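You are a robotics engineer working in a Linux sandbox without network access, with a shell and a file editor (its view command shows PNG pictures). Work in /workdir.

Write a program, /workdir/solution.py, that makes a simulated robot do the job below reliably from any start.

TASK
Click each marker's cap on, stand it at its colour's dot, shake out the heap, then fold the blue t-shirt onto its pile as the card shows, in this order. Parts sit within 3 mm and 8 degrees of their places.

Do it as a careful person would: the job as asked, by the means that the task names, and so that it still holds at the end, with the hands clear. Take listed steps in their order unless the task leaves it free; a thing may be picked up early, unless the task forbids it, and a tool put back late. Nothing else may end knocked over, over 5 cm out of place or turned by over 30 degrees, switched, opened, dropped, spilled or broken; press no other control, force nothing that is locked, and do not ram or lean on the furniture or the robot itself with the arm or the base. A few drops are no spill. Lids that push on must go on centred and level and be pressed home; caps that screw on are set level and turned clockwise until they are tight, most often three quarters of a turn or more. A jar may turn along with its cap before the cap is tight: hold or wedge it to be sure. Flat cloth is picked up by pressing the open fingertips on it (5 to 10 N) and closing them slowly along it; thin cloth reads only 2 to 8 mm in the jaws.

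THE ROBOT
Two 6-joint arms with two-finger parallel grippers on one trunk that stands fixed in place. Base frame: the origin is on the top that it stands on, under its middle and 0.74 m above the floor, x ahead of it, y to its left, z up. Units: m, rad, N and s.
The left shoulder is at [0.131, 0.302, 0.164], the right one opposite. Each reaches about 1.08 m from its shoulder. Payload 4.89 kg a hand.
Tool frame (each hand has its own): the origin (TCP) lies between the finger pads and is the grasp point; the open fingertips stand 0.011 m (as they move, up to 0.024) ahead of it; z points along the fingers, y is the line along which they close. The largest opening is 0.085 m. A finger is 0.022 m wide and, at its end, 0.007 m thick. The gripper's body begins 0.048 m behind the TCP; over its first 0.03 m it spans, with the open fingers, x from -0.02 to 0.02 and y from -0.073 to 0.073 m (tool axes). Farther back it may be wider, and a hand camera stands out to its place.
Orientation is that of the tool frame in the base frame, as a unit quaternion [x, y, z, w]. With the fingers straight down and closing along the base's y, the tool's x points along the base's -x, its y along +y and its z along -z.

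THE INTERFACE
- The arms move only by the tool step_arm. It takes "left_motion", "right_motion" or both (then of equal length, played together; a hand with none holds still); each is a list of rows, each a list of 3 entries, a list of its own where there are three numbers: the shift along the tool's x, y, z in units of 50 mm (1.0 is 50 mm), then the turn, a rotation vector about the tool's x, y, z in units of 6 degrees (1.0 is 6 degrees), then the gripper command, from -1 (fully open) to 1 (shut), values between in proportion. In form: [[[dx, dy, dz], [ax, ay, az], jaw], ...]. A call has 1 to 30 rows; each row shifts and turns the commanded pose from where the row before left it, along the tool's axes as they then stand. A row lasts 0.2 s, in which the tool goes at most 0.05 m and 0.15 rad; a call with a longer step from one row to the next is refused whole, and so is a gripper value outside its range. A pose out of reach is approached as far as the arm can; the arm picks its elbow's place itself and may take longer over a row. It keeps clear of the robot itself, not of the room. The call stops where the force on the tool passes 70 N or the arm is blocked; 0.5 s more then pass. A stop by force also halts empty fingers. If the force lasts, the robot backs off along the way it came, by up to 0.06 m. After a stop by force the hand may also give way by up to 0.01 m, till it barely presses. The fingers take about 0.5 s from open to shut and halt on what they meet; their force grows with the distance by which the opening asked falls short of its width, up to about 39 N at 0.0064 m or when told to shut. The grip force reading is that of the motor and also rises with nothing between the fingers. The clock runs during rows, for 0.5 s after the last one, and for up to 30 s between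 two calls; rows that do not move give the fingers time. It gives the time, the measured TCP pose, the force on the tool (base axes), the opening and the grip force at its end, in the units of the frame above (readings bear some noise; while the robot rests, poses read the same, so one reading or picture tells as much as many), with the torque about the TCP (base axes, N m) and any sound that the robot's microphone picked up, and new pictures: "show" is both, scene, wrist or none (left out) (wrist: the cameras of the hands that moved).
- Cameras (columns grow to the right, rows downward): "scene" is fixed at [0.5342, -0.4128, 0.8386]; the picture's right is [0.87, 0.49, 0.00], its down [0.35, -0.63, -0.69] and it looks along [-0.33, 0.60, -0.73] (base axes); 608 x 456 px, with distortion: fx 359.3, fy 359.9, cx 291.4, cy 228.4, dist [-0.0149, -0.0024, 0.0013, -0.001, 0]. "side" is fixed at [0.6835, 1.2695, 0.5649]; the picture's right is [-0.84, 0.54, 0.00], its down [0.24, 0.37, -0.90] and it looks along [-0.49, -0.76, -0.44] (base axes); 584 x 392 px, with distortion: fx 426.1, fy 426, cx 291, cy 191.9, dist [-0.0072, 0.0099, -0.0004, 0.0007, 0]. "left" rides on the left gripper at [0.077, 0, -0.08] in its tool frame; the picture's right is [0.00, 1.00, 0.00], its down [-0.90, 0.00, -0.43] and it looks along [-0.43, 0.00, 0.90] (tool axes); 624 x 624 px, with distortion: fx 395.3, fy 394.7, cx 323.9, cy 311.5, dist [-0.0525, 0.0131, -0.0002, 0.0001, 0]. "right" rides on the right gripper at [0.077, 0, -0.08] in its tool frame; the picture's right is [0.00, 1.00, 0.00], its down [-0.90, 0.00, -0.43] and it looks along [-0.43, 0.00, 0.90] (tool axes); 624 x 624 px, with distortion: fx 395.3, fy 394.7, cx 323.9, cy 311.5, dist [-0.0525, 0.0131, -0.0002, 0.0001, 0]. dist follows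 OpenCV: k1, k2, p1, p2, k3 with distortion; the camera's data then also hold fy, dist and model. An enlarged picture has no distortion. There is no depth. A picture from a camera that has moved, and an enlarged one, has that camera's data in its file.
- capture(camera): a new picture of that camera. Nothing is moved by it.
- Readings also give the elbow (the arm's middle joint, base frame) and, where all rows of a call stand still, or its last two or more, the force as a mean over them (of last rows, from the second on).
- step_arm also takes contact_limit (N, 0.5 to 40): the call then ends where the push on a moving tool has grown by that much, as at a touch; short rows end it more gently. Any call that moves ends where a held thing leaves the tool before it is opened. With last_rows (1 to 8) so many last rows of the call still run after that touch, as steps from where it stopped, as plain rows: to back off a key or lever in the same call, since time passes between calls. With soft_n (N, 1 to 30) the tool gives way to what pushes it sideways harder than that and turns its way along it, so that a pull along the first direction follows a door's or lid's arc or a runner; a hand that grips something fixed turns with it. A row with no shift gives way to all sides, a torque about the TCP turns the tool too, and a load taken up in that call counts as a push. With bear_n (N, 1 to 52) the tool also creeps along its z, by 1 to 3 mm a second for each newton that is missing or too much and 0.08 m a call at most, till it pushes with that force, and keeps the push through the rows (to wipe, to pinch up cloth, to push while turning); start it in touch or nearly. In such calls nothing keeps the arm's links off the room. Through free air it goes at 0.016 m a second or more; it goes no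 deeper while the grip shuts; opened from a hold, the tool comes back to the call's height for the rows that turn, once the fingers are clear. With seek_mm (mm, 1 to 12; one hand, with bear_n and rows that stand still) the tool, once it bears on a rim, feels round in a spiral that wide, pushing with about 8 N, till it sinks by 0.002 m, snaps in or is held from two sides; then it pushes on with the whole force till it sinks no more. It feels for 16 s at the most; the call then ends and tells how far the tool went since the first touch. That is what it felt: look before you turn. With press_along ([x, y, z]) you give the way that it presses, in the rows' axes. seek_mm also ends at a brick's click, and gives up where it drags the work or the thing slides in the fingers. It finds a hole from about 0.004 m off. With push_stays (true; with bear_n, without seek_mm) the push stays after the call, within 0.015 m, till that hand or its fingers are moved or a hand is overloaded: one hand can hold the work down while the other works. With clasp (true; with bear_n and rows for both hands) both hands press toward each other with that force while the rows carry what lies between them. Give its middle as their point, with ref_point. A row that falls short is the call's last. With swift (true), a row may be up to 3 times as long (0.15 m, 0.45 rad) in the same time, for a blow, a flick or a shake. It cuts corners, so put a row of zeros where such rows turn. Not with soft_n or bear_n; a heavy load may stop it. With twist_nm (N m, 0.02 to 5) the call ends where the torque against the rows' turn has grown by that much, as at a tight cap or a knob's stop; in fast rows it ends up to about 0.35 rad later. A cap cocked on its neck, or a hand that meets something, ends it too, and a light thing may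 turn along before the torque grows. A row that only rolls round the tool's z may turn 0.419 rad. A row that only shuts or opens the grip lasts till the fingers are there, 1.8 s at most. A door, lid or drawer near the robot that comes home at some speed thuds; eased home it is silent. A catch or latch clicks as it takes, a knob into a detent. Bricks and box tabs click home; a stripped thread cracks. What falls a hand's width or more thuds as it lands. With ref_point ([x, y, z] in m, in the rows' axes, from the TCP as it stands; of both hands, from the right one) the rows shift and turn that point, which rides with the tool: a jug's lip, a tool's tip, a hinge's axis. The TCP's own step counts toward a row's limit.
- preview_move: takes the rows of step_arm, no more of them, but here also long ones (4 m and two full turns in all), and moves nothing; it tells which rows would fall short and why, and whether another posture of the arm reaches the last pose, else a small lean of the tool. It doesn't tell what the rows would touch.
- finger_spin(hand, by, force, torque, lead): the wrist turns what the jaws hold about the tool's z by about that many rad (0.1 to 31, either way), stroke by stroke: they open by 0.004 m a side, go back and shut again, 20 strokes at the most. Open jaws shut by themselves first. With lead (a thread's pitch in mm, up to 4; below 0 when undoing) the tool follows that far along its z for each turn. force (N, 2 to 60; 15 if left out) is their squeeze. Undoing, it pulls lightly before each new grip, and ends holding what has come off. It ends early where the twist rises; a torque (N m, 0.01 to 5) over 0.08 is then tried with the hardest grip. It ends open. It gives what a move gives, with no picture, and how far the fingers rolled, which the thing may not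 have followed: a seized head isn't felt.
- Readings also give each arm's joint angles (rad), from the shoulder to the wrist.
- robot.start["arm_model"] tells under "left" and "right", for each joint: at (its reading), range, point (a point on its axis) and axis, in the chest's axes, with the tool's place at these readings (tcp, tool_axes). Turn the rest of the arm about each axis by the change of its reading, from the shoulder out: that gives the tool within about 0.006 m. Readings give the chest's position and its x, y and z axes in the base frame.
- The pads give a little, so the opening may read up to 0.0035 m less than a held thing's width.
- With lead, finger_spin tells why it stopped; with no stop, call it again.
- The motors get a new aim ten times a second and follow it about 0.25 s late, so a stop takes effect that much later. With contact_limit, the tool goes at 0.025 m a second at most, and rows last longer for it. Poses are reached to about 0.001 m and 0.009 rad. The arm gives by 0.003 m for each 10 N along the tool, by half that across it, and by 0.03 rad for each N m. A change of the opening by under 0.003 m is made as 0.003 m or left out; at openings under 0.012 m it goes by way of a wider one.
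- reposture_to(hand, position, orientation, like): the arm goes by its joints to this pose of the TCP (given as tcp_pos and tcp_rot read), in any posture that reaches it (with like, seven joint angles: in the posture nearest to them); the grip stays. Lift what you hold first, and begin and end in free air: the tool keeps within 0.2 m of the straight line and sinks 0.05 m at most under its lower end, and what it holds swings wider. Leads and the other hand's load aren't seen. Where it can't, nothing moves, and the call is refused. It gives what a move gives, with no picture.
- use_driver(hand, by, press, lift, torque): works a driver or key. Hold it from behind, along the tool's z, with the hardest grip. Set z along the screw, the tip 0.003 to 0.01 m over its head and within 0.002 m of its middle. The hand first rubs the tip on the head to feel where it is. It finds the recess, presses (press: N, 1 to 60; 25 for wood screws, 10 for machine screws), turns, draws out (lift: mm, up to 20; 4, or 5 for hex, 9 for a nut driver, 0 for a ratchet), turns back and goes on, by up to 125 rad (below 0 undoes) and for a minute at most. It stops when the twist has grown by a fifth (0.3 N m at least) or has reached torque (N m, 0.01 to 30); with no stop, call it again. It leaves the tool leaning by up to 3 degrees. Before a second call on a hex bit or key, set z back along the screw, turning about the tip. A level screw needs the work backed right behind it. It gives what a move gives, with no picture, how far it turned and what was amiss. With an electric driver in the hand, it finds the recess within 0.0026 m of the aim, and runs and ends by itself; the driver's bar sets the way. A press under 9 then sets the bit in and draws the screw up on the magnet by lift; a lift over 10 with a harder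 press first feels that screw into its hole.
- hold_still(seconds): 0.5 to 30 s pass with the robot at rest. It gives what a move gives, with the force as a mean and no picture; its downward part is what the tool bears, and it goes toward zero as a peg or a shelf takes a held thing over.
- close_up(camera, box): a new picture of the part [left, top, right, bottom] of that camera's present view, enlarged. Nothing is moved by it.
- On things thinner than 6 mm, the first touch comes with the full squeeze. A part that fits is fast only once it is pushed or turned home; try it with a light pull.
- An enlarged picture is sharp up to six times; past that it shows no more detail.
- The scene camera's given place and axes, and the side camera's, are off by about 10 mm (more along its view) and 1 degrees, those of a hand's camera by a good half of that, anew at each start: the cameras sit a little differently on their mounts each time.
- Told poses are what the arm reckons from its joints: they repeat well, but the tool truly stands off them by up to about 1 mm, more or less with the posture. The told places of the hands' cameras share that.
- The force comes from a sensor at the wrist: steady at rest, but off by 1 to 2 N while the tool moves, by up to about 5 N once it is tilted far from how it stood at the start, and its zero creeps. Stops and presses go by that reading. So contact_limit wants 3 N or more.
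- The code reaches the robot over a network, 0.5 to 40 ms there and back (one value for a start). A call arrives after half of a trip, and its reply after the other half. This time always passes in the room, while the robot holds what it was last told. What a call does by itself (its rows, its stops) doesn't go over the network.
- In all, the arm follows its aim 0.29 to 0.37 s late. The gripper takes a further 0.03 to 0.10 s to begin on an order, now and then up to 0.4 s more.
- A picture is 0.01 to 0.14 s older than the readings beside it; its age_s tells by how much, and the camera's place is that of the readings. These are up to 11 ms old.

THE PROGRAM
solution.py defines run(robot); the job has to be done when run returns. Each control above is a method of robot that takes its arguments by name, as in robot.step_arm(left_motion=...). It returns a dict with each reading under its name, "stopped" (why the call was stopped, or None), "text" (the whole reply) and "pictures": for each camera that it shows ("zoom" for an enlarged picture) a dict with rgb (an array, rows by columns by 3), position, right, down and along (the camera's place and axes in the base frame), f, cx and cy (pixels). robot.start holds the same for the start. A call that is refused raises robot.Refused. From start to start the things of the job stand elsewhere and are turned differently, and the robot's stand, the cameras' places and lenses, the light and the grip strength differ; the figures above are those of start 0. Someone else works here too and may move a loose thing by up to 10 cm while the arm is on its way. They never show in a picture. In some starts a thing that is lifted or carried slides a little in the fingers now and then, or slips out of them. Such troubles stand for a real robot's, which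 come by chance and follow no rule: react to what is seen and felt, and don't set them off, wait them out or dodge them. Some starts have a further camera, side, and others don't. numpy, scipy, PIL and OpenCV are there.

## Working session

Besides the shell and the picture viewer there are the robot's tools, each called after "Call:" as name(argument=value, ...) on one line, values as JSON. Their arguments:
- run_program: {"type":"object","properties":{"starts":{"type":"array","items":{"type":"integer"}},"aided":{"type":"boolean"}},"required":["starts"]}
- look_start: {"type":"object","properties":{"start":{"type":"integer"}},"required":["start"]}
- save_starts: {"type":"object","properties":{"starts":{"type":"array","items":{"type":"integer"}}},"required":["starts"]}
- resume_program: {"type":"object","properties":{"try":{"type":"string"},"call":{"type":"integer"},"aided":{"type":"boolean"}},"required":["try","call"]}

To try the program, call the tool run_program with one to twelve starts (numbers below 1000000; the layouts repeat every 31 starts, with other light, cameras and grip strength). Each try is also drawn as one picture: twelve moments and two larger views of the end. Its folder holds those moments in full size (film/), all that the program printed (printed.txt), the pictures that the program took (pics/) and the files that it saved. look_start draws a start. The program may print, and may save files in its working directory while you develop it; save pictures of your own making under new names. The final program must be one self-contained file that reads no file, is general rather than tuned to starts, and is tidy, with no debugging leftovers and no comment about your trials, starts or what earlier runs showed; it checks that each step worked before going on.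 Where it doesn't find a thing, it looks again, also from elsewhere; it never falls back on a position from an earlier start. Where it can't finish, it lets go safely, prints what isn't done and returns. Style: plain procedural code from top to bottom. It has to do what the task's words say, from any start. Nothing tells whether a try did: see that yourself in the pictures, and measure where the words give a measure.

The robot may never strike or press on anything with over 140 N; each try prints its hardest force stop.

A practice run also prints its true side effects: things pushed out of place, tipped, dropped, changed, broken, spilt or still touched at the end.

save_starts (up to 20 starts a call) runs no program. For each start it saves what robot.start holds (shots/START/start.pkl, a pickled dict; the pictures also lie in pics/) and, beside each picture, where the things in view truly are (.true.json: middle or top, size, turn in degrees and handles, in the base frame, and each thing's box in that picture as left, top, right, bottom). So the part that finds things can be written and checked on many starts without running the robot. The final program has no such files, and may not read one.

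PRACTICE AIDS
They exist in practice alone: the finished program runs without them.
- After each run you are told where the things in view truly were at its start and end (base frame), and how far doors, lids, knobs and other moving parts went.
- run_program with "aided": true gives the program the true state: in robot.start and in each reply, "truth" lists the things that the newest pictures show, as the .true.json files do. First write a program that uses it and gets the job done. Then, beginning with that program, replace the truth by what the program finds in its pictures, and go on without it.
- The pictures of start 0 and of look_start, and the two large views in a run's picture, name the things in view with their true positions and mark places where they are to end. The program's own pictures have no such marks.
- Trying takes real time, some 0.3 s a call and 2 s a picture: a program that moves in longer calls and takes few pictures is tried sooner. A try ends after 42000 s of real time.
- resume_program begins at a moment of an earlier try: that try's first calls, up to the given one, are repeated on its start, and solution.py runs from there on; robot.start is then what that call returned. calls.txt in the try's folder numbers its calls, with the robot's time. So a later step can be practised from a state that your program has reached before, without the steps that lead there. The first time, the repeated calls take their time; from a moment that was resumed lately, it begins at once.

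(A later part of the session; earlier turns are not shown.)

```bash
cd /workdir && wc -l src/*.py && cat src/base.py src/kin.py
```

```text
    14 src/b1.py
    30 src/b2.py
    87 src/b3.py
    27 src/b4.py
    28 src/b5.py
   158 src/base.py
   155 src/base_v1.py
    64 src/c1.py
   110 src/cam.py
   186 src/cloth.py
   149 src/cloth_v1.py
   186 src/cloth_v10.py
   186 src/cloth_v11.py
   123 src/cloth_v2.py
   146 src/cloth_v3.py
   148 src/cloth_v4.py
   156 src/cloth_v5.py
   156 src/cloth_v6.py
   166 src/cloth_v7.py
   166 src/cloth_v8.py
   184 src/cloth_v9.py
   184 src/dbg.py
    33 src/e1.py
    24 src/e2.py
    51 src/e3.py
    37 src/e4.py
    31 src/e5.py
    45 src/e6.py
    89 src/e7.py
    51 src/e8.py
    64 src/e9.py
    71 src/f1.py
    34 src/f2.py
    34 src/f3.py
   151 src/fold.py
   159 src/fold_v1.py
    88 src/g1.py
    91 src/g2.py
    55 src/g3.py
    14 src/g4.py
    52 src/g5.py
    84 src/g6.py
    65 src/g7.py
   117 src/h1.py
   200 src/kin.py
    67 src/kin_old.py
   125 src/kin_v1.py
   166 src/kin_v2.py
   182 src/kin_v3.py
   185 src/kin_v4.py
   187 src/kin_v5.py
    13 src/m1.py
    35 src/main.py
   505 src/markers.py
   296 src/markers_v1.py
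   460 src/markers_v2.py
   484 src/markers_v3.py
   500 src/markers_v4.py
    20 src/q1.py
    25 src/q2.py
    20 src/q3.py
   102 src/rods.py
    96 src/rods_v1.py
    96 src/rods_v2.py
   155 src/see.py
   138 src/see_v1.py
   139 src/see_v2.py
   142 src/see_v3.py
   485 src/shirt.py
   284 src/shirt_v1.py
   479 src/shirt_v10.py
   479 src/shirt_v11.py
   302 src/shirt_v2.py
   328 src/shirt_v3.py
   396 src/shirt_v4.py
   405 src/shirt_v5.py
   435 src/shirt_v6.py
   449 src/shirt_v7.py
   471 src/shirt_v8.py
   477 src/shirt_v9.py
    20 src/x1.py
    18 src/x2.py
    52 src/x3.py
    48 src/x4.py
   134 src/x5.py
    17 src/y1.py
    17 src/y2.py
    39 src/y3.py
    92 src/z1.py
    52 src/z2.py
    35 src/z3.py
 14101 total
import itertools
import math
import numpy as np
import cv2
from scipy import ndimage
from scipy.optimize import least_squares
from scipy.spatial.transform import Rotation as Rot

HANDS = ("left", "right")
X, Y, Z = np.eye(3)
DEG = math.pi / 180
OTHER = {"left": "right", "right": "left"}
OPEN = 0.085
ARM_BASE = np.array([0.06, -0.42, 0.164])
CAMERA = np.array([0.077, 0.0, -0.08])
COLOURS = ("red", "yellow", "green", "purple")
BLOCK_TOP = 0.049
S = {}


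class Stuck(Exception):
    pass


def attempt(step, *facts):
    """Does a step that may fail, and tells whether it went through."""
    try:
        step(*facts)
    except Stuck as trouble:
        print(f"Setback: {trouble}.")
        failed(trouble)  #D
        return False
    return True


def unit(v):
    v = np.asarray(v, float)
    return v / max(np.linalg.norm(v), 1e-12)


def vec(x, y, z):
    return np.array([x, y, z], float)


def at(p, z):
    return vec(p[0], p[1], z)


def flat(angle):
    return vec(math.cos(angle), math.sin(angle), 0)


def spin(axis, angle):
    return cv2.Rodrigues(unit(axis) * angle)[0]


def frame(z, y):
    z = unit(z)
    y = np.asarray(y, float)
    y = unit(y - z * (y @ z))
    return np.column_stack([np.cross(y, z), y, z])


def tool(heading=0.0, tilt=0.0):
    """Fingers leaning from straight down toward the heading (degrees); the camera rides on the heading's side."""
    return spin(Z, heading * DEG) @ spin(Y, -tilt * DEG) @ frame(-Z, -Y)


def begin(robot):
    S.update(robot=robot, last=robot.start, heard="", rods={}, held={}, failures=0, dice=np.random.default_rng(0), shift=np.zeros(3), jaw={h: -1.0 for h in HANDS}, mount={h: np.zeros(6) for h in HANDS},
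             table=np.array([[-0.28, -0.53], [0.52, 0.95]]))
    S["block moved"], S["pile moved"] = np.zeros((2, 3))


def call(name, **kw):
    try:
        reply = getattr(S["robot"], name)(**kw)
    except S["robot"].Refused as refusal:
        raise Stuck(f"a call was refused: {refusal}")
    if "left_tcp_pos" in reply:
        S["last"], S["heard"] = reply, reply.get("heard") or S["heard"]
    return reply


def pose(hand):
    r = S["last"]
    return np.array(r[hand + "_tcp_pos"], float), Rot.from_quat(r[hand + "_tcp_rot"]).as_matrix()


def opening(hand):
    return S["last"][hand + "_gripper_width"]


def force(hand):
    return np.array(S["last"][hand + "_contact_force"], float)


def jaw_of(width):
    return float(np.clip(1 - 2 * width / OPEN, -1, 1))


def tip_ahead(width):
    return float(np.interp(width, [0, 0.02, 0.04, 0.06, OPEN], [0.0235, 0.024, 0.022, 0.018, 0.010]))


def line(a, b, n):
    (p, R), (q, Q) = a[:2], b[:2]
    w = Rot.from_matrix(R.T @ Q).as_rotvec()
    return [(p + (q - p) * k / n, R @ Rot.from_rotvec(w * k / n).as_matrix(), *b[2:]) for k in range(1, n + 1)]


def rows_between(a, b, step, turn):
    return int(max(1, math.ceil(np.linalg.norm(b[0] - a[0]) / step), math.ceil(Rot.from_matrix(a[1].T @ b[1]).magnitude() / turn)))


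def rows_of(hand, path):
    (p, R), rows = pose(hand), []
    for q, Q, *width in path:
        if width:
            S["jaw"][hand] = jaw_of(width[0])
        rows.append([(R.T @ (q - p) / 0.05).tolist(), (Rot.from_matrix(R.T @ Q).as_rotvec() / (6 * DEG)).tolist(), S["jaw"][hand]])
        p, R = q, Q
    return rows


def play(paths, **kw):
    count = max(len(path) for path in paths.values())
    for first in range(0, count, 30):
        parts = {h: (path + path[-1:] * (count - len(path)))[first:first + 30] for h, path in paths.items()}
        reply = call("step_arm", **{h + "_motion": rows_of(h, part) for h, part in parts.items()}, **kw)
        if reply["stopped"] and "contact_limit" in kw:
            return reply
        if reply["stopped"]:
            raise Stuck("a move was stopped: " + reply["stopped"])
        for hand, part in parts.items():
            if f"{hand} hand out of reach" in reply["text"] and np.linalg.norm(pose(hand)[0] - part[-1][0]) > 0.012:
                edge_away(hand)
                raise Stuck("an arm fell short of its goal")
    return reply


def through(stops, step=0.048, turn=0.145):
    """Rows for both hands through a list of stops; each stop maps hands to (place, axes[, opening])."""
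    hands = [h for h in HANDS if any(h in s for s in stops)]
    now = {h: pose(h) for h in hands}
    paths = {h: [] for h in hands}
    for stop in stops:
        goal = {h: (np.array(stop[h][0], float), *stop[h][1:]) if h in stop else now[h][:2] for h in hands}
        n = max(rows_between(now[h], goal[h], stop.get("step", step), turn) for h in hands)
        for h in hands:
            paths[h] += line(now[h], goal[h], max(n, stop.get("rows", 1)))
        now = goal
    return paths


def go(*stops, step=0.048, turn=0.145, **kw):
    goal = {h: kw.pop(h) for h in HANDS if h in kw}
    return play(through(list(stops) or [goal], step, turn), **kw)


FIXED = np.array([[[0.085, -0.217, 0], [0.485, 0.213, 0.009]], [[0.083, -0.217, 0], [0.487, -0.206, 0.021]], [[0.083, 0.202, 0], [0.487, 0.213, 0.021]],
                  [[0.093, 0.023, 0], [0.161, 0.193, BLOCK_TOP]], [[0.22, -0.032, 0], [0.475, 0.19, 0.052]]])
# For each part of an arm, from the shoulder to the fingers: its count of spheres, their radius, and the radius that the robot itself keeps clear.
LINKS = np.array([(3, 0.074, 0.093), (8, 0.06, 0.072), (2, 0.064, 0.089), (10, 0.048, 0.05), (4, 0.046, 0.053), (2, 0.046, 0.053), (6, 0.044, 0.043),
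                  (2, 0.028, 0.022), (2, 0.018, 0.018), (1, 0.012, 0.03)])
ARM_RADII, GUARD_RADII = np.repeat(LINKS[:, 1:], LINKS[:, 0].astype(int), axis=0).T
OWN_GUARDS = GUARD_RADII[:, None] + GUARD_RADII
GUARDS = OWN_GUARDS + 0.005
GUARDS[:29, [34, -1]] += 0.028
GUARDS = np.maximum(GUARDS, GUARDS.T)
OWN_GUARDS[26] += 0.009
FOOT_GUARDS = ARM_RADII + 0.072
FOOT_GUARDS[[34, -1]] += 0.039


def dot(a, b):
    return (a * b).sum(-1, keepdims=True)


def arm(hand, p, R):
    """The arm's posture for tool poses: its last joint's angle, its margin to the joint limits, and the middles of spheres that cover it."""
    mirror = vec(1, 1 if hand == "right" else -1, 1)
    x, y, z, p = R[..., 0] * mirror, R[..., 1] * mirror, R[..., 2] * mirror, p * mirror
    wrist = p - 0.242 * z
    to_x, to_y = dot(wrist - ARM_BASE, X), dot(wrist - ARM_BASE, Y)
    swing = np.arctan2(to_y, to_x) - np.arcsin(np.minimum(1.0, 0.134 / np.hypot(to_x, to_y)))
    out, side = np.cos(swing) * X + np.sin(swing) * Y, np.cos(swing) * Y - np.sin(swing) * X
    link = np.cross(z, side)
    link = link / np.sqrt(dot(link, link) + 1e-12)
    knuckle = wrist - 0.1 * link
    far, high = dot(knuckle - ARM_BASE, out), dot(knuckle - ARM_BASE, Z)
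    bend = np.arccos(np.clip((far ** 2 + high ** 2 - 0.425 ** 2 - 0.392 ** 2) / (2 * 0.425 * 0.392), -1, 1))
    lift = np.arctan2(far, high) - np.arctan2(0.392 * np.sin(bend), 0.425 + 0.392 * np.cos(bend))
    pitch = lift + bend + np.arctan2(dot(link, Z), dot(link, out))
    roll = np.arctan2(dot(x, np.cross(link, z)), -dot(x, link))
    margins = [bend - 0.3, 2.8 - bend, lift + 1.6, pitch + 1.1, 4.7 - pitch, np.arccos(np.minimum(np.abs(dot(z, side)), 1)) - 0.3, 3.0 - np.abs(roll),
               swing + 2.85, np.hypot(to_x, to_y) - 0.15]
    upper = np.sin(lift) * out + np.cos(lift) * Z
    elbow = ARM_BASE + 0.425 * upper
    links = [(ARM_BASE + 0.065 * side, ARM_BASE + 0.143 * side), (ARM_BASE - 0.035 * upper + 0.149 * side, elbow + 0.01 * upper + 0.1 * side),
             (elbow - 0.01 * upper + 0.08 * side, elbow - 0.028 * upper + 0.16 * side), (elbow + 0.005 * side, knuckle - 0.13 * side), (knuckle - 0.135 * side, knuckle - 0.01 * side),
             (knuckle + 0.025 * link, knuckle + 0.068 * link), (wrist - 0.025 * z, wrist + 0.16 * z), (p + 0.04 * x - 0.10 * z, p + 0.08 * x - 0.095 * z),
             (p - 0.055 * y - 0.052 * z, p + 0.055 * y - 0.052 * z), (p, p)]
    middles = np.concatenate([np.linspace(a, b, int(n), axis=-2) for (a, b), n in zip(links, LINKS[:, 0])], axis=-2) * mirror
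    return roll[..., 0] * mirror[1], np.min(margins, axis=0)[..., 0], middles


def hand_balls(p, R, width):
    """Spheres that cover the fingers, the gripper's body and its camera."""
    tip, half = tip_ahead(width), width / 2
    finger = [(x * (0.011 - r), half + r, tip - back, r) for back, r in [(0.0036, 0.0036), (0.011, 0.004), (0.02, 0.006), (0.032, 0.008)] for x in (-1, 0, 1)]
    finger += [(0, half + 0.016, tip - 0.05, 0.014), (0, 0.04 + 0.3 * half, -0.055, 0.02), (0, 0.02, -0.07, 0.022)]
    balls = np.array(finger + [(x, -y, z, r) for x, y, z, r in finger] + [(0, 0, -0.11, 0.044), (0, 0, -0.16, 0.044), (0.08, 0, -0.09, 0.028), (0.05, 0, -0.10, 0.025)])
    return p[..., None, :] + balls[:, :3] @ np.swapaxes(R, -1, -2), balls[:, 3]


def boxes():
    placed = FIXED + S["shift"]
    placed[3] += S["block moved"]
    placed[4] += S["pile moved"]
    return placed


def clutter(centres, radii, but=(), tall=False):
    """How far these spheres keep from the table and from what is on it, or only from the tall things."""
    x, y, z = np.moveaxis(centres, -1, 0)
    outside = np.maximum(boxes()[:, 0] - centres[..., None, :], centres[..., None, :] - boxes()[:, 1])
    far = [(np.linalg.norm(np.maximum(outside, 0), axis=-1) + np.minimum(outside.max(-1), 0)).min(-1)]
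    if not tall:
        far += [z + 0.04 * (y > S["table"][1, 1] + radii), np.hypot(x, y) - np.where(z < 0.14, 0.056, 0.03), np.hypot(x - ARM_BASE[0], np.abs(y) + ARM_BASE[1]) - 0.08]
    for key, rod in S["rods"].items():
        if key not in but and (rod["kind"] == "standing" or not tall):
            reach = rod["length"] / 2 - 0.005
            along = np.clip(dot(centres - rod["centre"], rod["axis"]), -reach, reach + 0.03 * (rod["kind"] == "marker"))
            far.append(np.linalg.norm(centres - rod["centre"] - along * rod["axis"], axis=-1) - 0.01)
    return (np.min(far, axis=0) - radii).min(-1)


def apart(c, d, guards=GUARDS):
    """The gap between two sets of spheres; by default, those of the two arms."""
    squares = dot(c, c) + np.swapaxes(dot(d, d), -1, -2) - 2 * c @ np.swapaxes(d, -1, -2)
    return (np.sqrt(np.maximum(squares, 0)) - guards).min((-1, -2))


def gaps(margin, c):
    """How far an arm keeps from its limits, the walls, the table, the things on it, the leaning card, itself and the robot's fixed parts."""
    (x, y, z), r, (low, high) = np.moveaxis(c[..., :-1, :], -1, 0), ARM_RADII[:-1], S["table"]
    bases = np.hypot(np.hypot(c[..., 0] - ARM_BASE[0], np.abs(c[..., 1]) + ARM_BASE[1]), np.maximum(c[..., 2] - 0.18, 0)) - FOOT_GUARDS
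    around = np.min([x - low[0], y - low[1], z + 0.04 * (y > high[1] + r), np.hypot(x, y) - np.where(z - r / 2 < 0.12, 0.055, 0.028)], axis=0) - r
    card = np.hypot(np.maximum(0.89 * x + 0.45 * z + 0.027, z - 0.285).clip(0), (np.abs(y - S["shift"][1] - 0.18) - 0.275).clip(0)) - r
    itself = apart(c[..., 26:, :], c[..., :11, :], OWN_GUARDS[26:, :11])
    return np.min([margin / 2, around.min(-1), bases[..., 20:].min(-1), clutter(c[..., :-1, :], r, tall=True), card[..., 13:].min(-1), itself], axis=0)


def room(hand, p, R, other=None):
    _, margin, c = arm(hand, p, R)
    return np.minimum(gaps(margin, c), apart(c, arm(OTHER[hand], *(other or pose(OTHER[hand]))[:2])[2]))


def stacked(poses):
    return np.array([q[0] for q in poses]), np.array([q[1] for q in poses])


def sweep(hand, a, b, n):
    """n poses from a to b on a straight line; the tool rolls the way round that its last joint allows."""
    (p, R), (q, Q) = a[:2], b[:2]
    first, last = arm(hand, p, R)[0], arm(hand, q, Q)[0]
    lean = np.cross(R[:, 2], Q[:, 2])
    angle = math.atan2(np.linalg.norm(lean), R[:, 2] @ Q[:, 2])
    parts = np.arange(1, n + 1) / n
    poses = [(p + (q - p) * t, spin(lean, angle * t) @ R) for t in parts]
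    rolls = first + (last - first) * parts - arm(hand, *stacked(poses))[0]
    return [(place, axes @ spin(Z, roll), *b[2:]) for (place, axes), roll in zip(poses, rolls)]


def route(hand, now, stops):
    """Rows from a pose through the stops, short enough for the tool's speed."""
    path = []
    for stop in stops:
        n = rows_between(now, stop, 0.048, 0.14)
        while True:
            leg = sweep(hand, now, stop, n)
            if all(rows_between(a, b, 0.049, 0.148) == 1 for a, b in zip([now] + leg, leg)) or n > 90:
                break
            n += max(1, n // 4)
        path, now = path + leg, stop
    return path


def leeway(hand, poses, other):
    """For each pose, the room that the arm has and how far the hand, with a rod that it holds, keeps from the things on the table."""
    p, R = stacked(poses)
    free = np.minimum(room(hand, p, R, other), clutter(*hand_balls(p, R, max(opening(hand), *poses[-1][2:], 0))))
    if hand in S["held"]:
        free = np.minimum(free, clutter(p[:, None] + np.linspace(*ends(S["held"][hand]), 8) @ np.swapaxes(R, 1, 2), 0.012))
    return free


def free_way(hand, start, goal, other, high):
    """Rows through free air between two poses: straight if there is room, else by ever wider detours. None if there is no way."""
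    enough = min(0.015, max(leeway(hand, [start, goal], other).min(), 0) - 0.003)
    best, dice, (halfway, axes) = (enough - 0.008, None), np.random.default_rng(0), sweep(hand, start, goal[:2], 2)[0]
    for wide in [0, *np.linspace(0.04, 0.45, 150)]:
        level, back = high + dice.uniform(0, wide / 2), dice.choice([0, min(wide, 0.1)])
        first, last = ([(at(p - back * R[:, 2], level), R, *width)] * bool(p[2] < level - 0.002) for p, R, *width in (start[:2], goal))
        place = halfway + wide * unit(dice.normal(size=3))
        middle = [(at(place, max(place[2], level)), spin(dice.normal(size=3), dice.uniform(0, 1.5 * wide)) @ axes)] * bool(wide)
        if wide and leeway(hand, middle, other)[0] < enough:
            continue
        path = route(hand, start, first + middle + last + [goal])
        best = max(best, (leeway(hand, path, other).min(), path), key=lambda b: b[0])
        if best[0] >= enough:
            break
    return best[1]


def edge_away(hand):
    """Eases a hand that is hemmed in a little way toward more room, along a line that the robot allows."""
    p, R = pose(hand)
    if leeway(hand, [(p, R)], None)[0] < 0.02:
        lines = [line((p, R), (p - 0.04 * tool(heading, tilt)[:, 2], R), 8) for tilt in (20, 45, 70, 90) for heading in range(0, 360, 30)]
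        for path in sorted(lines, key=lambda path: -leeway(hand, path, None).mean())[:24]:
            motion = {hand + "_motion": rows_of(hand, path)}
            if "fall short" not in call("preview_move", **motion)["text"]:
                return call("step_arm", **motion, contact_limit=6)


def travel(hand, p, R, *width, high=0.0):
    path = free_way(hand, pose(hand), (np.array(p, float), R, *width), pose(OTHER[hand]), high)
    if path is None:
        edge_away(hand)
        raise Stuck(f"the {hand} arm finds no free way")
    return play({hand: path})


def rest():
    return vec(0.42, -0.06, 0.28) + S["shift"], tool(130, 10)


def approach(goals):
    """The hands through free air to their poses: together if there is room, else one after the other."""
    paths = {h: route(h, pose(h), [g]) for h, g in goals.items()}
    if len(paths) == 2:
        count = max(len(p) for p in paths.values())
        paths = {h: p + p[-1:] * (count - len(p)) for h, p in paths.items()}
        if min(leeway(h, paths[h], stacked(paths[OTHER[h]])).min() for h in HANDS) > 0.01:
            return play(paths)
    moves = sorted(goals.items(), key=lambda move: -min(room(move[0], *move[1][:2]), 0.03))
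    for order in [moves, moves[::-1], [("right", rest())] + sorted(moves, key=lambda move: move[0])][:len(moves) * 2 - 1]:
        now, paths = {h: pose(h) for h in HANDS}, []
        for hand, goal in order:
            paths.append(room(hand, *goal[:2], now[OTHER[hand]]) > 0 and free_way(hand, now[hand], goal, now[OTHER[hand]], 0.08))
            now[hand] = goal
            if not paths[-1]:
                break
        else:
            return [play({hand: path}) for (hand, _), path in zip(order, paths)]
    raise Stuck("the arms find no free way")
```

```bash
cd /workdir && cat src/cloth.py
```

```text
FILM = set()  #D
LAYER = 0.0008
LEANS = np.array([(heading, tilt) for heading in range(0, 360, 20) for tilt in (-30, -15, 0, 15, 30, 45, 58)], float)


def fingers_at(point, R, width=0.0):
    """The tool's place at which the lowest edge of the fingertips is at the point."""
    return np.array(point, float) - R[..., 2] * tip_ahead(width) + R[..., 0] * 0.011 * np.clip(R[..., 2:, 0] / 0.25, -1, 1)


def tip_of(hand):
    p, R = pose(hand)
    return p - fingers_at(np.zeros(3), R, opening(hand))


def lean_of(hand):
    R = pose(hand)[1]
    return np.array([math.atan2(-R[0, 1], R[1, 1]) / DEG + 180, math.asin(R[2, 0]) / DEG])


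def options(hand, point, leans, sway):
    """The poses with these leans that bring the fingertips to the point and leave the arm room."""
    R = sway @ Rot.from_euler("ZY", leans * [1, -1], degrees=True).as_matrix() @ tool()
    p = fingers_at(point, R)
    roll, margin, spheres = arm(hand, p, R)
    table = {"p": p, "R": R, "roll": roll, "spheres": spheres, "free": gaps(margin, spheres), "lean": leans}
    return {key: column[table["free"] > 0.003] for key, column in table.items()}


def cramp(gap):
    return (np.maximum(0.03 - gap, 0) / 0.012) ** 4


def plan(given, closing=None, slant=0.0, spacing=0.09):
    """Legs of tool poses that take each hand's fingertips along its track, with room for both arms. A track's points are (x, y, z)
    or (x, y, z, degrees by which the hand has turned). The hands go on from where they are; or, given the ways in which their fingers
    should close at the second point, they begin at the first."""
    tracks = {h: np.array([np.r_[point, 0][:4] for point in [tip_of(h)] * (closing is None) + list(t)]) for h, t in given.items()}
    lengths = np.max([np.linalg.norm(np.diff(t, axis=0) * [1, 1, 1, 0.002], axis=1) for t in tracks.values()], axis=0)
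    marks = np.r_[0, np.cumsum(np.maximum(np.ceil(lengths / spacing), 1))].astype(int)
    points = {h: np.transpose([np.interp(np.arange(marks[-1] + 1), marks, column) for column in t.T]) for h, t in tracks.items()}
    stages, total = [], 0
    for k in range(marks[-1] + 1):
        stage, cost = {}, {}
        for hand in HANDS:
            if hand not in tracks or (k == 0 and closing is None):
                p, R = pose(hand)
                roll, _, spheres = arm(hand, p[None], R[None])
                stage[hand] = {"p": p[None], "R": R[None], "roll": roll, "spheres": spheres, "free": np.ones(1), "lean": lean_of(hand)[None], "turned": 0}
            else:
                first = lean_of(hand)[0] if closing is None else math.atan2(closing[hand][1], closing[hand][0]) / DEG + 90
                sway = spin(np.cross(Z, closing[hand]), slant) if closing and k <= marks[1] else np.eye(3)
                stage[hand] = options(hand, points[hand][k, :3], LEANS + [first + points[hand][k, 3], 0], sway) | {"turned": points[hand][k, 3]}
            if not len(stage[hand]["p"]):
                raise Stuck("an arm can't reach the shirt")
            cost[hand] = cramp(stage[hand]["free"]) + 0.3 * (stage[hand]["lean"][:, 1] / 30) ** 2
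            if hand in tracks and k > 0:
                cost[hand] = cost[hand] + 8 * np.sin((stage[hand]["lean"][:, 0] - first - points[hand][k, 3]) * DEG) ** 2
            if k == marks[1] and hand in (closing or ()):
                cost[hand] = cost[hand] + 2 * (stage[hand]["lean"][:, 1] / 30) ** 2 + 20 * np.cross(stage[hand]["R"][:, :, 1], closing[hand])[:, 2] ** 2
        gap = np.array([apart(spheres, stage["right"]["spheres"]) for spheres in stage["left"]["spheres"]])
        here = cost["left"][:, None] + cost["right"] + cramp(gap) + 1e6 * (gap < 0.003) * (k > 0 or closing is not None)
        for hand in HANDS * (k > 0):
            now, before = stage[hand], stages[-1][hand]
            change = np.abs((now["lean"] - before["lean"][:, None] - [now["turned"] - before["turned"], 0] + 180) % 360 - 180) / [20, 15]
            jump = (change.max(-1) > 1.6) | (np.abs(now["roll"] - before["roll"][:, None]) > 2)
            ways = total[:, None, :] + (2 * (change ** 2).sum(-1) + 1e6 * jump)[:, :, None]
            now["from"], total = ways.argmin(0).T, ways.min(0).T
        total = total + here
        stages.append(stage)
    i, j = np.unravel_index(total.argmin(), total.shape)
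    poses = []
    for stage in stages[::-1]:
        poses.insert(0, {h: (stage[h]["p"][n], stage[h]["R"][n]) for h, n in zip(HANDS, (i, j))})
        if "from" in stage["left"]:
            j = stage["right"]["from"][i, j]
            i = stage["left"]["from"][j, i]
    between = [arm(h, *stacked([q for a, b in zip(poses, poses[1:]) for q in line(a[h], b[h], 3)]))[2] for h in HANDS]
    if spacing > 0.04 and (total.min() >= 1e6 or apart(*between).min() < 0.003):
        return plan(given, closing, slant, 0.03)
    if total.min() >= 1e6:
        raise Stuck("the arms have no room for a move with the shirt")
    S["plan cost"] = total.min()  #D
    return [[{h: stop[h] for h in tracks} for stop in poses[a:b]] for a, b in zip(np.r_[0, marks[:-1] + 1], marks + 1)][closing is None:]


def follow(legs, step=0.048, **kw):
    """Plays planned legs with the shirt in hand."""
    reply = go(*sum(legs, []), step=step, **kw)
    if any(opening(h) < LAYER for h in legs[0][0]):
        raise Stuck("the shirt slipped out of the fingers")
    return reply


def stroked(track, stroke):
    """The track with two more points: to stroke the edge flat once it is let go, and to rise from it."""
    end = np.r_[track[-1], 0][:4]
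    return list(track) + [end + np.r_[stroke, 0], end + np.r_[stroke + 0.07 * Z, 0]]


def lay(legs, step, width=0.028):
    """Carries the shirt along all but the last two legs, opens the fingers and goes on along those."""
    *carry, stroke, rise = legs
    follow(carry, step)
    film("over", FILM)  #D
    FILM and truth("over")  #D
    opened = {h: (0.7 * p + 0.3 * stroke[-1][h][0], R, width) for h, (p, R) in carry[-1][-1].items()}
    go(opened | {"rows": 3}, stroke[-1] | {"step": 0.012}, *rise)


def press(poses, width, push):
    """Lowers the open fingertips to these poses and presses them on the cloth."""
    go(*({h: (p + 0.011 / R[2, 2] * R[:, 2] + above * Z, R, width) for h, (p, R) in poses.items()} | {"step": step} for above, step in [(0.016, 0.035), (0, 0.009)]))
    unloaded, short = {h: force(h) for h in poses}, list(poses)
    for _ in range(3):
        go({h: pose(h) for h in short} | {"rows": 3}, bear_n=push)
        print("press", *[f"{h[0]} {(unloaded[h] - force(h)) @ pose(h)[1][:, 2]:.1f} {tip_of(h)[2]:.4f}" for h in short])  #D
        short = [h for h in short if (unloaded[h] - force(h)) @ pose(h)[1][:, 2] < 0.55 * push]
        if not short:
            break


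def slide(moves):
    """Presses on the cloth and draws it along the table; each hand has its spot, its shift and the way along which its fingers stand."""
    tracks = {h: [spot + 0.07 * Z, spot, spot + shift, spot + shift + 0.05 * Z] for h, (spot, shift, _) in moves.items()}
    hover, down, _, rise = plan(tracks, {h: way for h, (_, _, way) in moves.items()})
    approach({h: (p, R, 0.02) for h, (p, R) in hover[0].items()})
    press(down[-1], 0.02, 7)
    go({h: (pose(h)[0] + shift, pose(h)[1]) for h, (_, shift, _) in moves.items()}, step=0.006, bear_n=7)
    say("slide " + " ".join(f"{h[0]}{lean_of(h).round()} {moves[h][1][:2]}" for h in moves))  #D
    go({h: (pose(h)[0] + 0.015 * Z, pose(h)[1]) for h in moves}, *rise)


def gather(poses, width):
    """Presses the fingertips on the cloth and closes them along it."""
    press(poses, width, 10)
    go(*({h: (*pose(h), gap) for h in poses} for gap in np.r_[np.linspace(width, 0.015, 4)[1:], 0, 0]), bear_n=10)


def sweep_up(poses, width, closing):
    """Pins a thick edge with the inner fingers while the outer ones skim along and sweep it up; for that the hands lean more as they close."""
    def closed_to(gap, above=0.0):
        lean, stop = min(0.0098 / (gap + 0.007), 0.27), {}
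        for hand, (p, R) in poses.items():
            out = closing[hand]
            tips = p - fingers_at(np.zeros(3), R) - (width - gap) / 2 * out + (above + (gap / 2 + 0.007) * lean) * Z
            R = spin(np.cross(Z, out), lean + R[2, 1] * np.sign(R[:, 1] @ out)) @ R
            stop[hand] = fingers_at(tips, R, gap), R, gap * (gap > 0.01)
        return stop

    go(closed_to(width, 0.025), closed_to(width) | {"step": 0.009})
    say("on")  #D
    film("on", FILM & set(closing))  #D
    go(*map(closed_to, np.r_[np.linspace(width, 0.015, 8)[1:], 0.007, 0.007]), bear_n=10)
    film("took", FILM & set(closing))  #D


def pinch(tracks, closing, width=0.028, slant=0.0, layers=2):
    """Pinches so many layers at the cloth's edge, at the first point of each hand's track, and farther in if it gets too few.
    The fingers close along the given ways out of the cloth. Gives the legs that are planned from there on."""
    hover, down, *legs = plan({h: [t[0] + 0.07 * Z] + t for h, t in tracks.items()}, closing, slant)
    approach({h: (p, R, width) for h, (p, R) in hover[0].items()})
    for farther in (0, 0.004, 0.009):
        poses = {h: (down[-1][h][0] - farther * out, down[-1][h][1]) for h, out in closing.items()}
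        if farther:
            release(0.02, closing)
        if layers > 2:
            sweep_up(poses, width, closing)
        else:
            gather(poses, width + farther)
        say("pinch " + " ".join(f"{h[0]}{lean_of(h).round()}" for h in tracks) + f" cost {S['plan cost']:.0f}")  #D
        closing = {h: out for h, out in closing.items() if opening(h) < (0.65 * layers + 0.4) * LAYER}
        if not closing:
            return legs
    raise Stuck("the fingers didn't get hold of the shirt")


def release(width, hands):
    go({h: (*pose(h), width) for h in hands} | {"rows": 3}, {h: (pose(h)[0] + 0.05 * (tip_of(h)[2] < 0.12) * Z, pose(h)[1]) for h in hands} | {"step": 0.026})


def shake(hands, size, n):
    now = {h: pose(h) for h in hands}
    follow([[{h: (p - Z * down, R) for h, (p, R) in now.items()} for down in [size, 0] * n + [0, 0]]], step=0.14, swift=True)
```

```bash
cd /workdir && sed -n 1,260p src/shirt.py
```

```text
NECK, GRIP_LINE, ABOUT_AHEAD = 0.476, 0.398, range(75, 130, 5)
FOOT, PILE, PILE_HALF = ARM_BASE * [1, -1, 0], vec(0.35, 0.081, 0.05), np.array([0.122, 0.1075])
# The way of the hands that lay the folded shirt down: toward the collars from the pile's middle, and above the pile's top.
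LAYING = [(-0.143, 0.24), (-0.143, 0.185), (-0.081, 0.157), (-0.002, 0.096), (0.056, 0.021)]
# Seconds after which the shirt isn't shaken out anew, and after which nothing more is tried with it.
PATIENCE = 1100, 1500


def inspect(z=0.003):
    """The shirt on the table, seen by both hands' cameras; None if it isn't there."""
    approach({"left": lookout("left", vec(0.31, 0.53, 0) + S["shift"], 0.62, (270, 300, 240, 330), rest()), "right": (*rest(), OPEN)})
    views = [glance("left")]
    approach({"left": ASIDE, "right": lookout("right", vec(0.31, 0.38, 0) + S["shift"], 0.48, (100, 120, 80, 140), ASIDE)})
    views.append(glance("right"))
    keep(S.get("tag", "table"), views)  #D
    return cloth_map(views, z)


def pile_view(z, distance, heading, tilt):
    middle = at(PILE + S["shift"] + S["pile moved"], z)
    approach({"left": ASIDE, "right": lookout("right", middle, distance, heading + np.array([0, 20, -20, 40]), ASIDE, (tilt, tilt + 10, tilt + 25))})
    return glance("right", False)


def inspect_pile(z):
    """The pile, and what lies on it, from straight above."""
    views = [pile_view(PILE[2], 0.40, 120, 15)]
    keep("pile" if z > 0.05 else "bare", views)  #D
    m = cloth_map(views, z, (-np.inf, boxes()[0, 1, 1] + 0.03))
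    if m is None:
        raise Stuck("the pile isn't found")
    return m


def find_pile():
    """The pile's middle, the way in which its collars point and where its print lies."""
    m = inspect_pile(0.047)
    (x, y), _, angle = cv2.minAreaRect((m["points"] * 1000).astype(np.float32))
    S["pile"], S["print"] = vec(x / 1000, y / 1000, (135 + (angle + 45) % 90) * DEG), find_print(m)
    S["pile moved"] = at(S["pile"] - PILE - S["shift"], 0)
    print("pile", S["pile moved"], S["pile"][2] / DEG, _, in_shirt(S["pile"], S["print"]))  #D


def pile_top():
    """A grid of points on the top of the pile, in rows from its folds to its collars."""
    views = [pile_view(0.06, 0.33, heading, tilt) for heading, tilt in [(105, 25), (135, 8), (180, 25)]]
    keep("stereo", views)  #D
    grid = on_shirt(S["pile"], *np.mgrid[-0.10:0.10:0.001, -0.08:0.08:0.001])
    return grid + relief(views, grid)[..., None] * Z


def ways(lie):
    """The directions up the shirt and to its right."""
    return flat(lie[2]), flat(lie[2] - math.pi / 2)


def off_foot(point, far):
    """The nearest point that is at least so far from the left arm's foot."""
    away = at(point - FOOT, 0)
    return point + unit(away) * max(far - np.linalg.norm(away), 0)


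def in_reach(spot):
    """The nearest spot on the table that the fingers can get to."""
    return np.minimum(off_foot(spot, 0.128), at(S["table"][1] - 0.012, 0))


def edge_at(m, point, way, depth=0.007):
    """The spot so deep inside the shirt's outline on a line through the point, on the side to which the way leads."""
    points = at(point, 0) + np.arange(-0.06, 0.06, 0.001)[:, None] * way
    inside = np.flatnonzero(read(m, "outside", points) < 0)
    return points[inside.max(initial=0)] - depth * way


def corner_at(m, point, way, within):
    """The point of the shirt near this one that lies farthest along a way."""
    near = m["points"][np.linalg.norm(m["points"] - point[:2], axis=1) < within]
    if not len(near):
        raise Stuck("the shirt's corner isn't where it should be")
    return at(near[(near @ way[:2]).argmax()], 0)


def end_hold(m, end):
    """A spot just inside this end of the shirt, and the way out from it."""
    out = unit(end - at(m["points"][np.linalg.norm(m["points"] - end[:2], axis=1) < 0.035].mean(0), 0) + 1e-4 * X)
    return in_reach(end - 0.008 * out), out


def hem_hold(m, lie, side):
    up, out = ways(lie)[0], side * ways(lie)[1]
    return in_reach(edge_at(m, corner_at(m, on_shirt(lie, 0, 0.17 * side), out - up, 0.1) + 0.016 * up, out))


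def cuff_hold(m, lie, side, u):
    """A spot on the cuff, so far up the shirt, and the way out from it."""
    out = on_shirt((0, 0, lie[2]), -0.575, 0.818 * side)
    return in_reach(edge_at(m, on_shirt(lie, u, side * (0.21 + 0.7 * (u - 0.268))), out)), out


def sleeve_hold(m, lie, side):
    """A spot on the sleeve's upper edge, from which the opposite hem corner hangs lowest, and the way out from it."""
    out = on_shirt((0, 0, lie[2]), 0.84, 0.54 * side)
    return in_reach(edge_at(m, on_shirt(lie, 0.385, 0.2 * side), out, 0.01)), out


def clear_of_shoulder(spots):
    """The shift along the table that brings these spots out from under the left shoulder."""
    return max(0.0, *(0.3 - spot[0] for spot in spots)) * X + 0.05 * Z


def hanging_length():
    """How far the shirt hangs down from the left hand."""
    top = tip_of("left")
    approach({"right": lookout("right", at(top, 0.3), 0.5, (90, 75, 105), None, (80, 70, 60))})
    v = glance("right")
    keep("hang", [v])  #D
    heights, across = np.arange(top[2] - 0.15, 0.03, -0.004), unit(np.cross(top - v["place"], Z))
    grid = at(top, 0) + heights[:, None, None] * Z + np.arange(-0.16, 0.16, 0.004)[:, None] * across
    labels, count = ndimage.label(ndimage.binary_opening(is_blue(warp(v, grid)) & (warp(v, grid, v["hidden"]) == 0), iterations=2))
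    if not count:
        raise Stuck("the shirt doesn't hang from the hand")
    return top[2] - heights[(labels == 1 + np.bincount(labels.ravel())[1:].argmax()).any(1)].min()


def over_the_edge(span, z):
    edge, y = S["table"][1, 0], max(0.24, 0.26 + S["shift"][1])
    return {"right": vec(edge + 0.04, y, z), "left": vec(edge + 0.02, y + span, z)}


def stretch(span):
    """Draws the left hand so far from the right one, or till the shirt between them is taut, and gives the span that it leaves."""
    right = tip_of("right")
    way = unit(tip_of("left") - right)
    if follow(plan({"left": [right + span * way], "right": [right]}), step=0.004, contact_limit=3)["stopped"]:
        span = np.linalg.norm(tip_of("left") - right) - 0.015
        follow(plan({"left": [right + span * way], "right": [right]}))
    return span


def shake_out(spot, out):
    """Shakes the shirt from this spot, takes its lowest corner with the right hand, shakes it between both and draws it onto the table."""
    edge, dy = S["table"][1, 0], max(S["shift"][1], 0)
    tail, way = vec(edge - 0.105, 0.30 + dy, 0), flat(110 * DEG)
    turn = ((125 - math.atan2(out[1], out[0]) / DEG + 180) % 360 - 180) * (spot[2] >= 0)
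    free = spot + (clear_of_shoulder([spot]) if spot[1] < 0.65 else 0.05 * Z)
    approach({"right": (*rest(), OPEN)})
    turning = [np.r_[at((free + tail) / 2 + 0.07 * X, 0.6), turn / 2], np.r_[at(tail + 0.07 * way, 0.66), turn]]
    follow(pinch({"left": [spot, free, at(free, 0.3), *turning]}, {"left": out}, 0.03))
    print("turn", turn, lean_of("left"))  #D
    S["lifted"] = True
    for _ in range(2):
        shake(["left"], 0.10, 3)
        length = hanging_length()
        if length > 0.42:
            break
    drawn = min(0.40, length - 0.05)
    follow(plan({"left": [at(tail, length + 0.02), at(tail + 0.10 * way, length - 0.06), at(tail + drawn * way, length + 0.07 - drawn)]}))
    approach({"right": lookout("right", tail + 0.08 * way, 0.35, (90, 110, 70))})
    views = [glance("right")]
    keep("tail", views)  #D
    m = cloth_map(views, 0.005)
    if m is None:
        raise Stuck("the shirt's lower end isn't seen")
    spot, out = end_hold(m, corner_at(m, vec(1.35, tail[1], 0), -way, 1))
    span = 0.087 + 0.69 * np.linalg.norm((tip_of("left") - spot)[:2]) + 0.9 * tip_of("left")[2]
    slack = over_the_edge(span - 0.04, 0.37)
    pinch({"right": [spot, at(spot, 0.22), slack["right"]]}, {"right": out})
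    follow(plan({h: [at(tip_of(h), max(0.22, tip_of(h)[2] + 0.05)), slack[h]] for h in HANDS}))
    span = stretch(span)
    print("length", length, "span", span, force("left"), force("right"), lean_of("left"), lean_of("right"))  #D
    shake(HANDS, 0.09, 2)
    end = vec(edge - 0.18 + 0.27 * dy, 0.29 + 0.8 * dy, 0)
    rights = [over_the_edge(span, 0.14)["right"], at(end + 0.10 * X, 0.07), at(end, 0.012)]
    follow(plan({"right": rights, "left": [r + span * flat(angle * DEG) for r, angle in zip(rights, (93, 113, 134 + 45 * dy))]}))
    release(0.03, HANDS)


def from_rim(lie):
    """How far the spread shirt's hem keeps from the board's rim."""
    return on_shirt(lie, 0, np.array([-0.17, 0.17]))[:, 1].min() - boxes()[0, 1, 1]


def best_lie():
    """Where the spread shirt fits best between the board, the left arm's foot and the table's edges."""
    edge = outline([1, -1])[0]

    def space(lie):
        points = on_shirt(lie, *edge.T)
        x, y = S["table"][1] - points[:, :2].max(0)
        foot = np.linalg.norm(points - FOOT, axis=1).min() - 0.075
        return min(foot, (x + 0.035) / 2, (y + 0.07) / 3, (from_rim(lie) - 0.005) / 2, 0.015) - 0.01 * lie[1]

    return max((vec(S["table"][1, 0] - 0.008 - 0.17 * math.sin(angle * DEG), y, angle * DEG) for angle in range(92, 108, 2) for y in np.arange(0.24, 0.42, 0.01)), key=space)


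def drawing_in(span, right_angle, left_angle):
    """The tracks on which the hands draw the hanging shirt flat over the table's front edge; their turns count from these angles of the shirt."""
    goal, tracks = best_lie(), {h: [] for h in HANDS}
    out, angle, front, end = ways(goal)[1], goal[2] / DEG, over_the_edge(0, 0.37)["right"] + [0.05, 0.025, 0], on_shirt(goal, 0.014, -0.16)
    for point, along, slope, down in [(front, 93, 90, 0), (at(front, 0.14), 95, 90, 0), (at(end + 0.33 * out, 0.10), angle, 60, 0),
                                      (at(end + 0.2 * out, 0.06), angle, 25, 0), (at(end + 0.06 * out, 0.035), angle, 8, 0.55), (at(end, 0.007), angle, 0, 1)]:
        point[1] = min(point[1], max(S["table"][1, 1] - NECK, end[1]))
        ahead = 0.09 * down * (math.sin(slope * DEG) * Z - math.cos(slope * DEG) * out)
        tracks["right"].append(np.r_[point, along - right_angle])
        left = point + (span - max(0.012, span - 0.366) * down) * unit(0.35 * flat(along * DEG) + ahead)
        tracks["left"].append(np.r_[off_foot(left, 0.145), along - left_angle + 35 * down])
    return {h: stroked(track, -0.03 * out) for h, track in tracks.items()}


def spread(m, lie, side):
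    """Lifts the shirt by the hem corner and the sleeve of this side, shakes it and draws it flat. Taken by its outer side, it is turned over.
    The more it lay doubled, the wider it is stretched."""
    (cuff, off_cuff), hem, armpit = cuff_hold(m, lie, side, 0.345), hem_hold(m, lie, side), on_shirt(lie, *HALF_SHIRT[2] * [1, side])
    wide = np.interp(len(m["points"]) * CELL ** 2, [0.13, 0.16], [0.392, 0.373])
    span, free = min(np.linalg.norm(hem - armpit) + np.linalg.norm(cuff - armpit), 0.365), clear_of_shoulder([(hem + cuff) / 2])
    drawing = drawing_in(span, lie[2] / DEG, lie[2] / DEG - 35 * side)
    tracks = {h: [spot, spot + free, at(spot + free + 0.03 * X, 0.22)] + drawing[h] for h, spot in [("right", hem), ("left", cuff)]}
    follow(pinch(tracks, {"right": side * ways(lie)[1], "left": off_cuff})[:3])
    legs = plan(drawing_in(stretch(wide), 93, 93))
    print("span", span, np.linalg.norm(tip_of("left") - tip_of("right")), force("left"), force("right"), len(m["points"]) * CELL ** 2)  #D
    shake(HANDS, 0.09, 2)
    lay(legs[1:], 0.048)


def smooth(m, lie):
    """Draws hem corners and shoulders that lie short of their places outward, which takes the pleats out, and draws the shirt off the board's rim."""
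    (up, right), near = ways(lie), from_rim(lie)
    away = (0.03 - near) * (near < 0.012)
    for side in (1, -1):
        hem, seam, shoulder = np.maximum(read(m, "outside", on_shirt(lie, [0, 0.03, 0.455], np.array([0.14, 0.17, 0.115]) * side)), 0)
        shifts = {"right": seam * side * right + (away - hem) * up, "left": (away + 1.1 * shoulder) * up}
        ends = {"right": in_reach(on_shirt(lie, 0.022 + away - min(near, 0), 0.01 + 0.128 * side)), "left": in_reach(on_shirt(lie, 0.425 + away, 0.115 * side))}
        if max(hem, seam, shoulder, away) > 0.008:
            slide({h: (ends[h] - shifts[h], shifts[h], side * right) for h in HANDS})


def find_heap():
    """A spot by which to lift the shirt from the shelf beside the table, and the way out from it."""
    looks = [(vec(x, 0.95, -0.04) + S["shift"], heading) for x, heading in [(0.02, 200), (0.2, 160), (-0.1, 240)]]
    for _ in range(5):
        target, heading = looks.pop(0)
        approach({"left": lookout("left", target, 0.38, (heading, heading + 30, heading - 30), rest()), "right": (*rest(), OPEN)})
        views = [glance("left")]
        keep("heap", views)  #D
        m = cloth_map(views, -0.03, (S["table"][1, 1], np.inf))
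        if m and np.linalg.norm(m["points"].mean(0) - target[:2]) < 0.06:
            out = flat(S["dice"].uniform(188, 197) * DEG)
            return at(edge_at(m, at(m["points"].mean(0), 0) + 0.09 * out, out, 0.008), -0.04), out
        looks.insert(0 if m else len(looks), (at(m["points"].mean(0), -0.04) if m else target, heading))
    raise Stuck("the shirt isn't found")


def any_hold(m, heading):
    """A spot by which to lift the shirt, and the way out from it: its end toward the heading if it lies on the table,
    else its side on the pile, else the heap's edge."""
    points = m["points"] if m else np.zeros((0, 2))
    clear = np.linalg.norm(points - FOOT[:2], axis=1) > 0.24
    free = points[clear & (points[:, 1] > boxes()[0, 1, 1] + 0.035) & (points < S["table"][1] - 0.01).all(1)]
```

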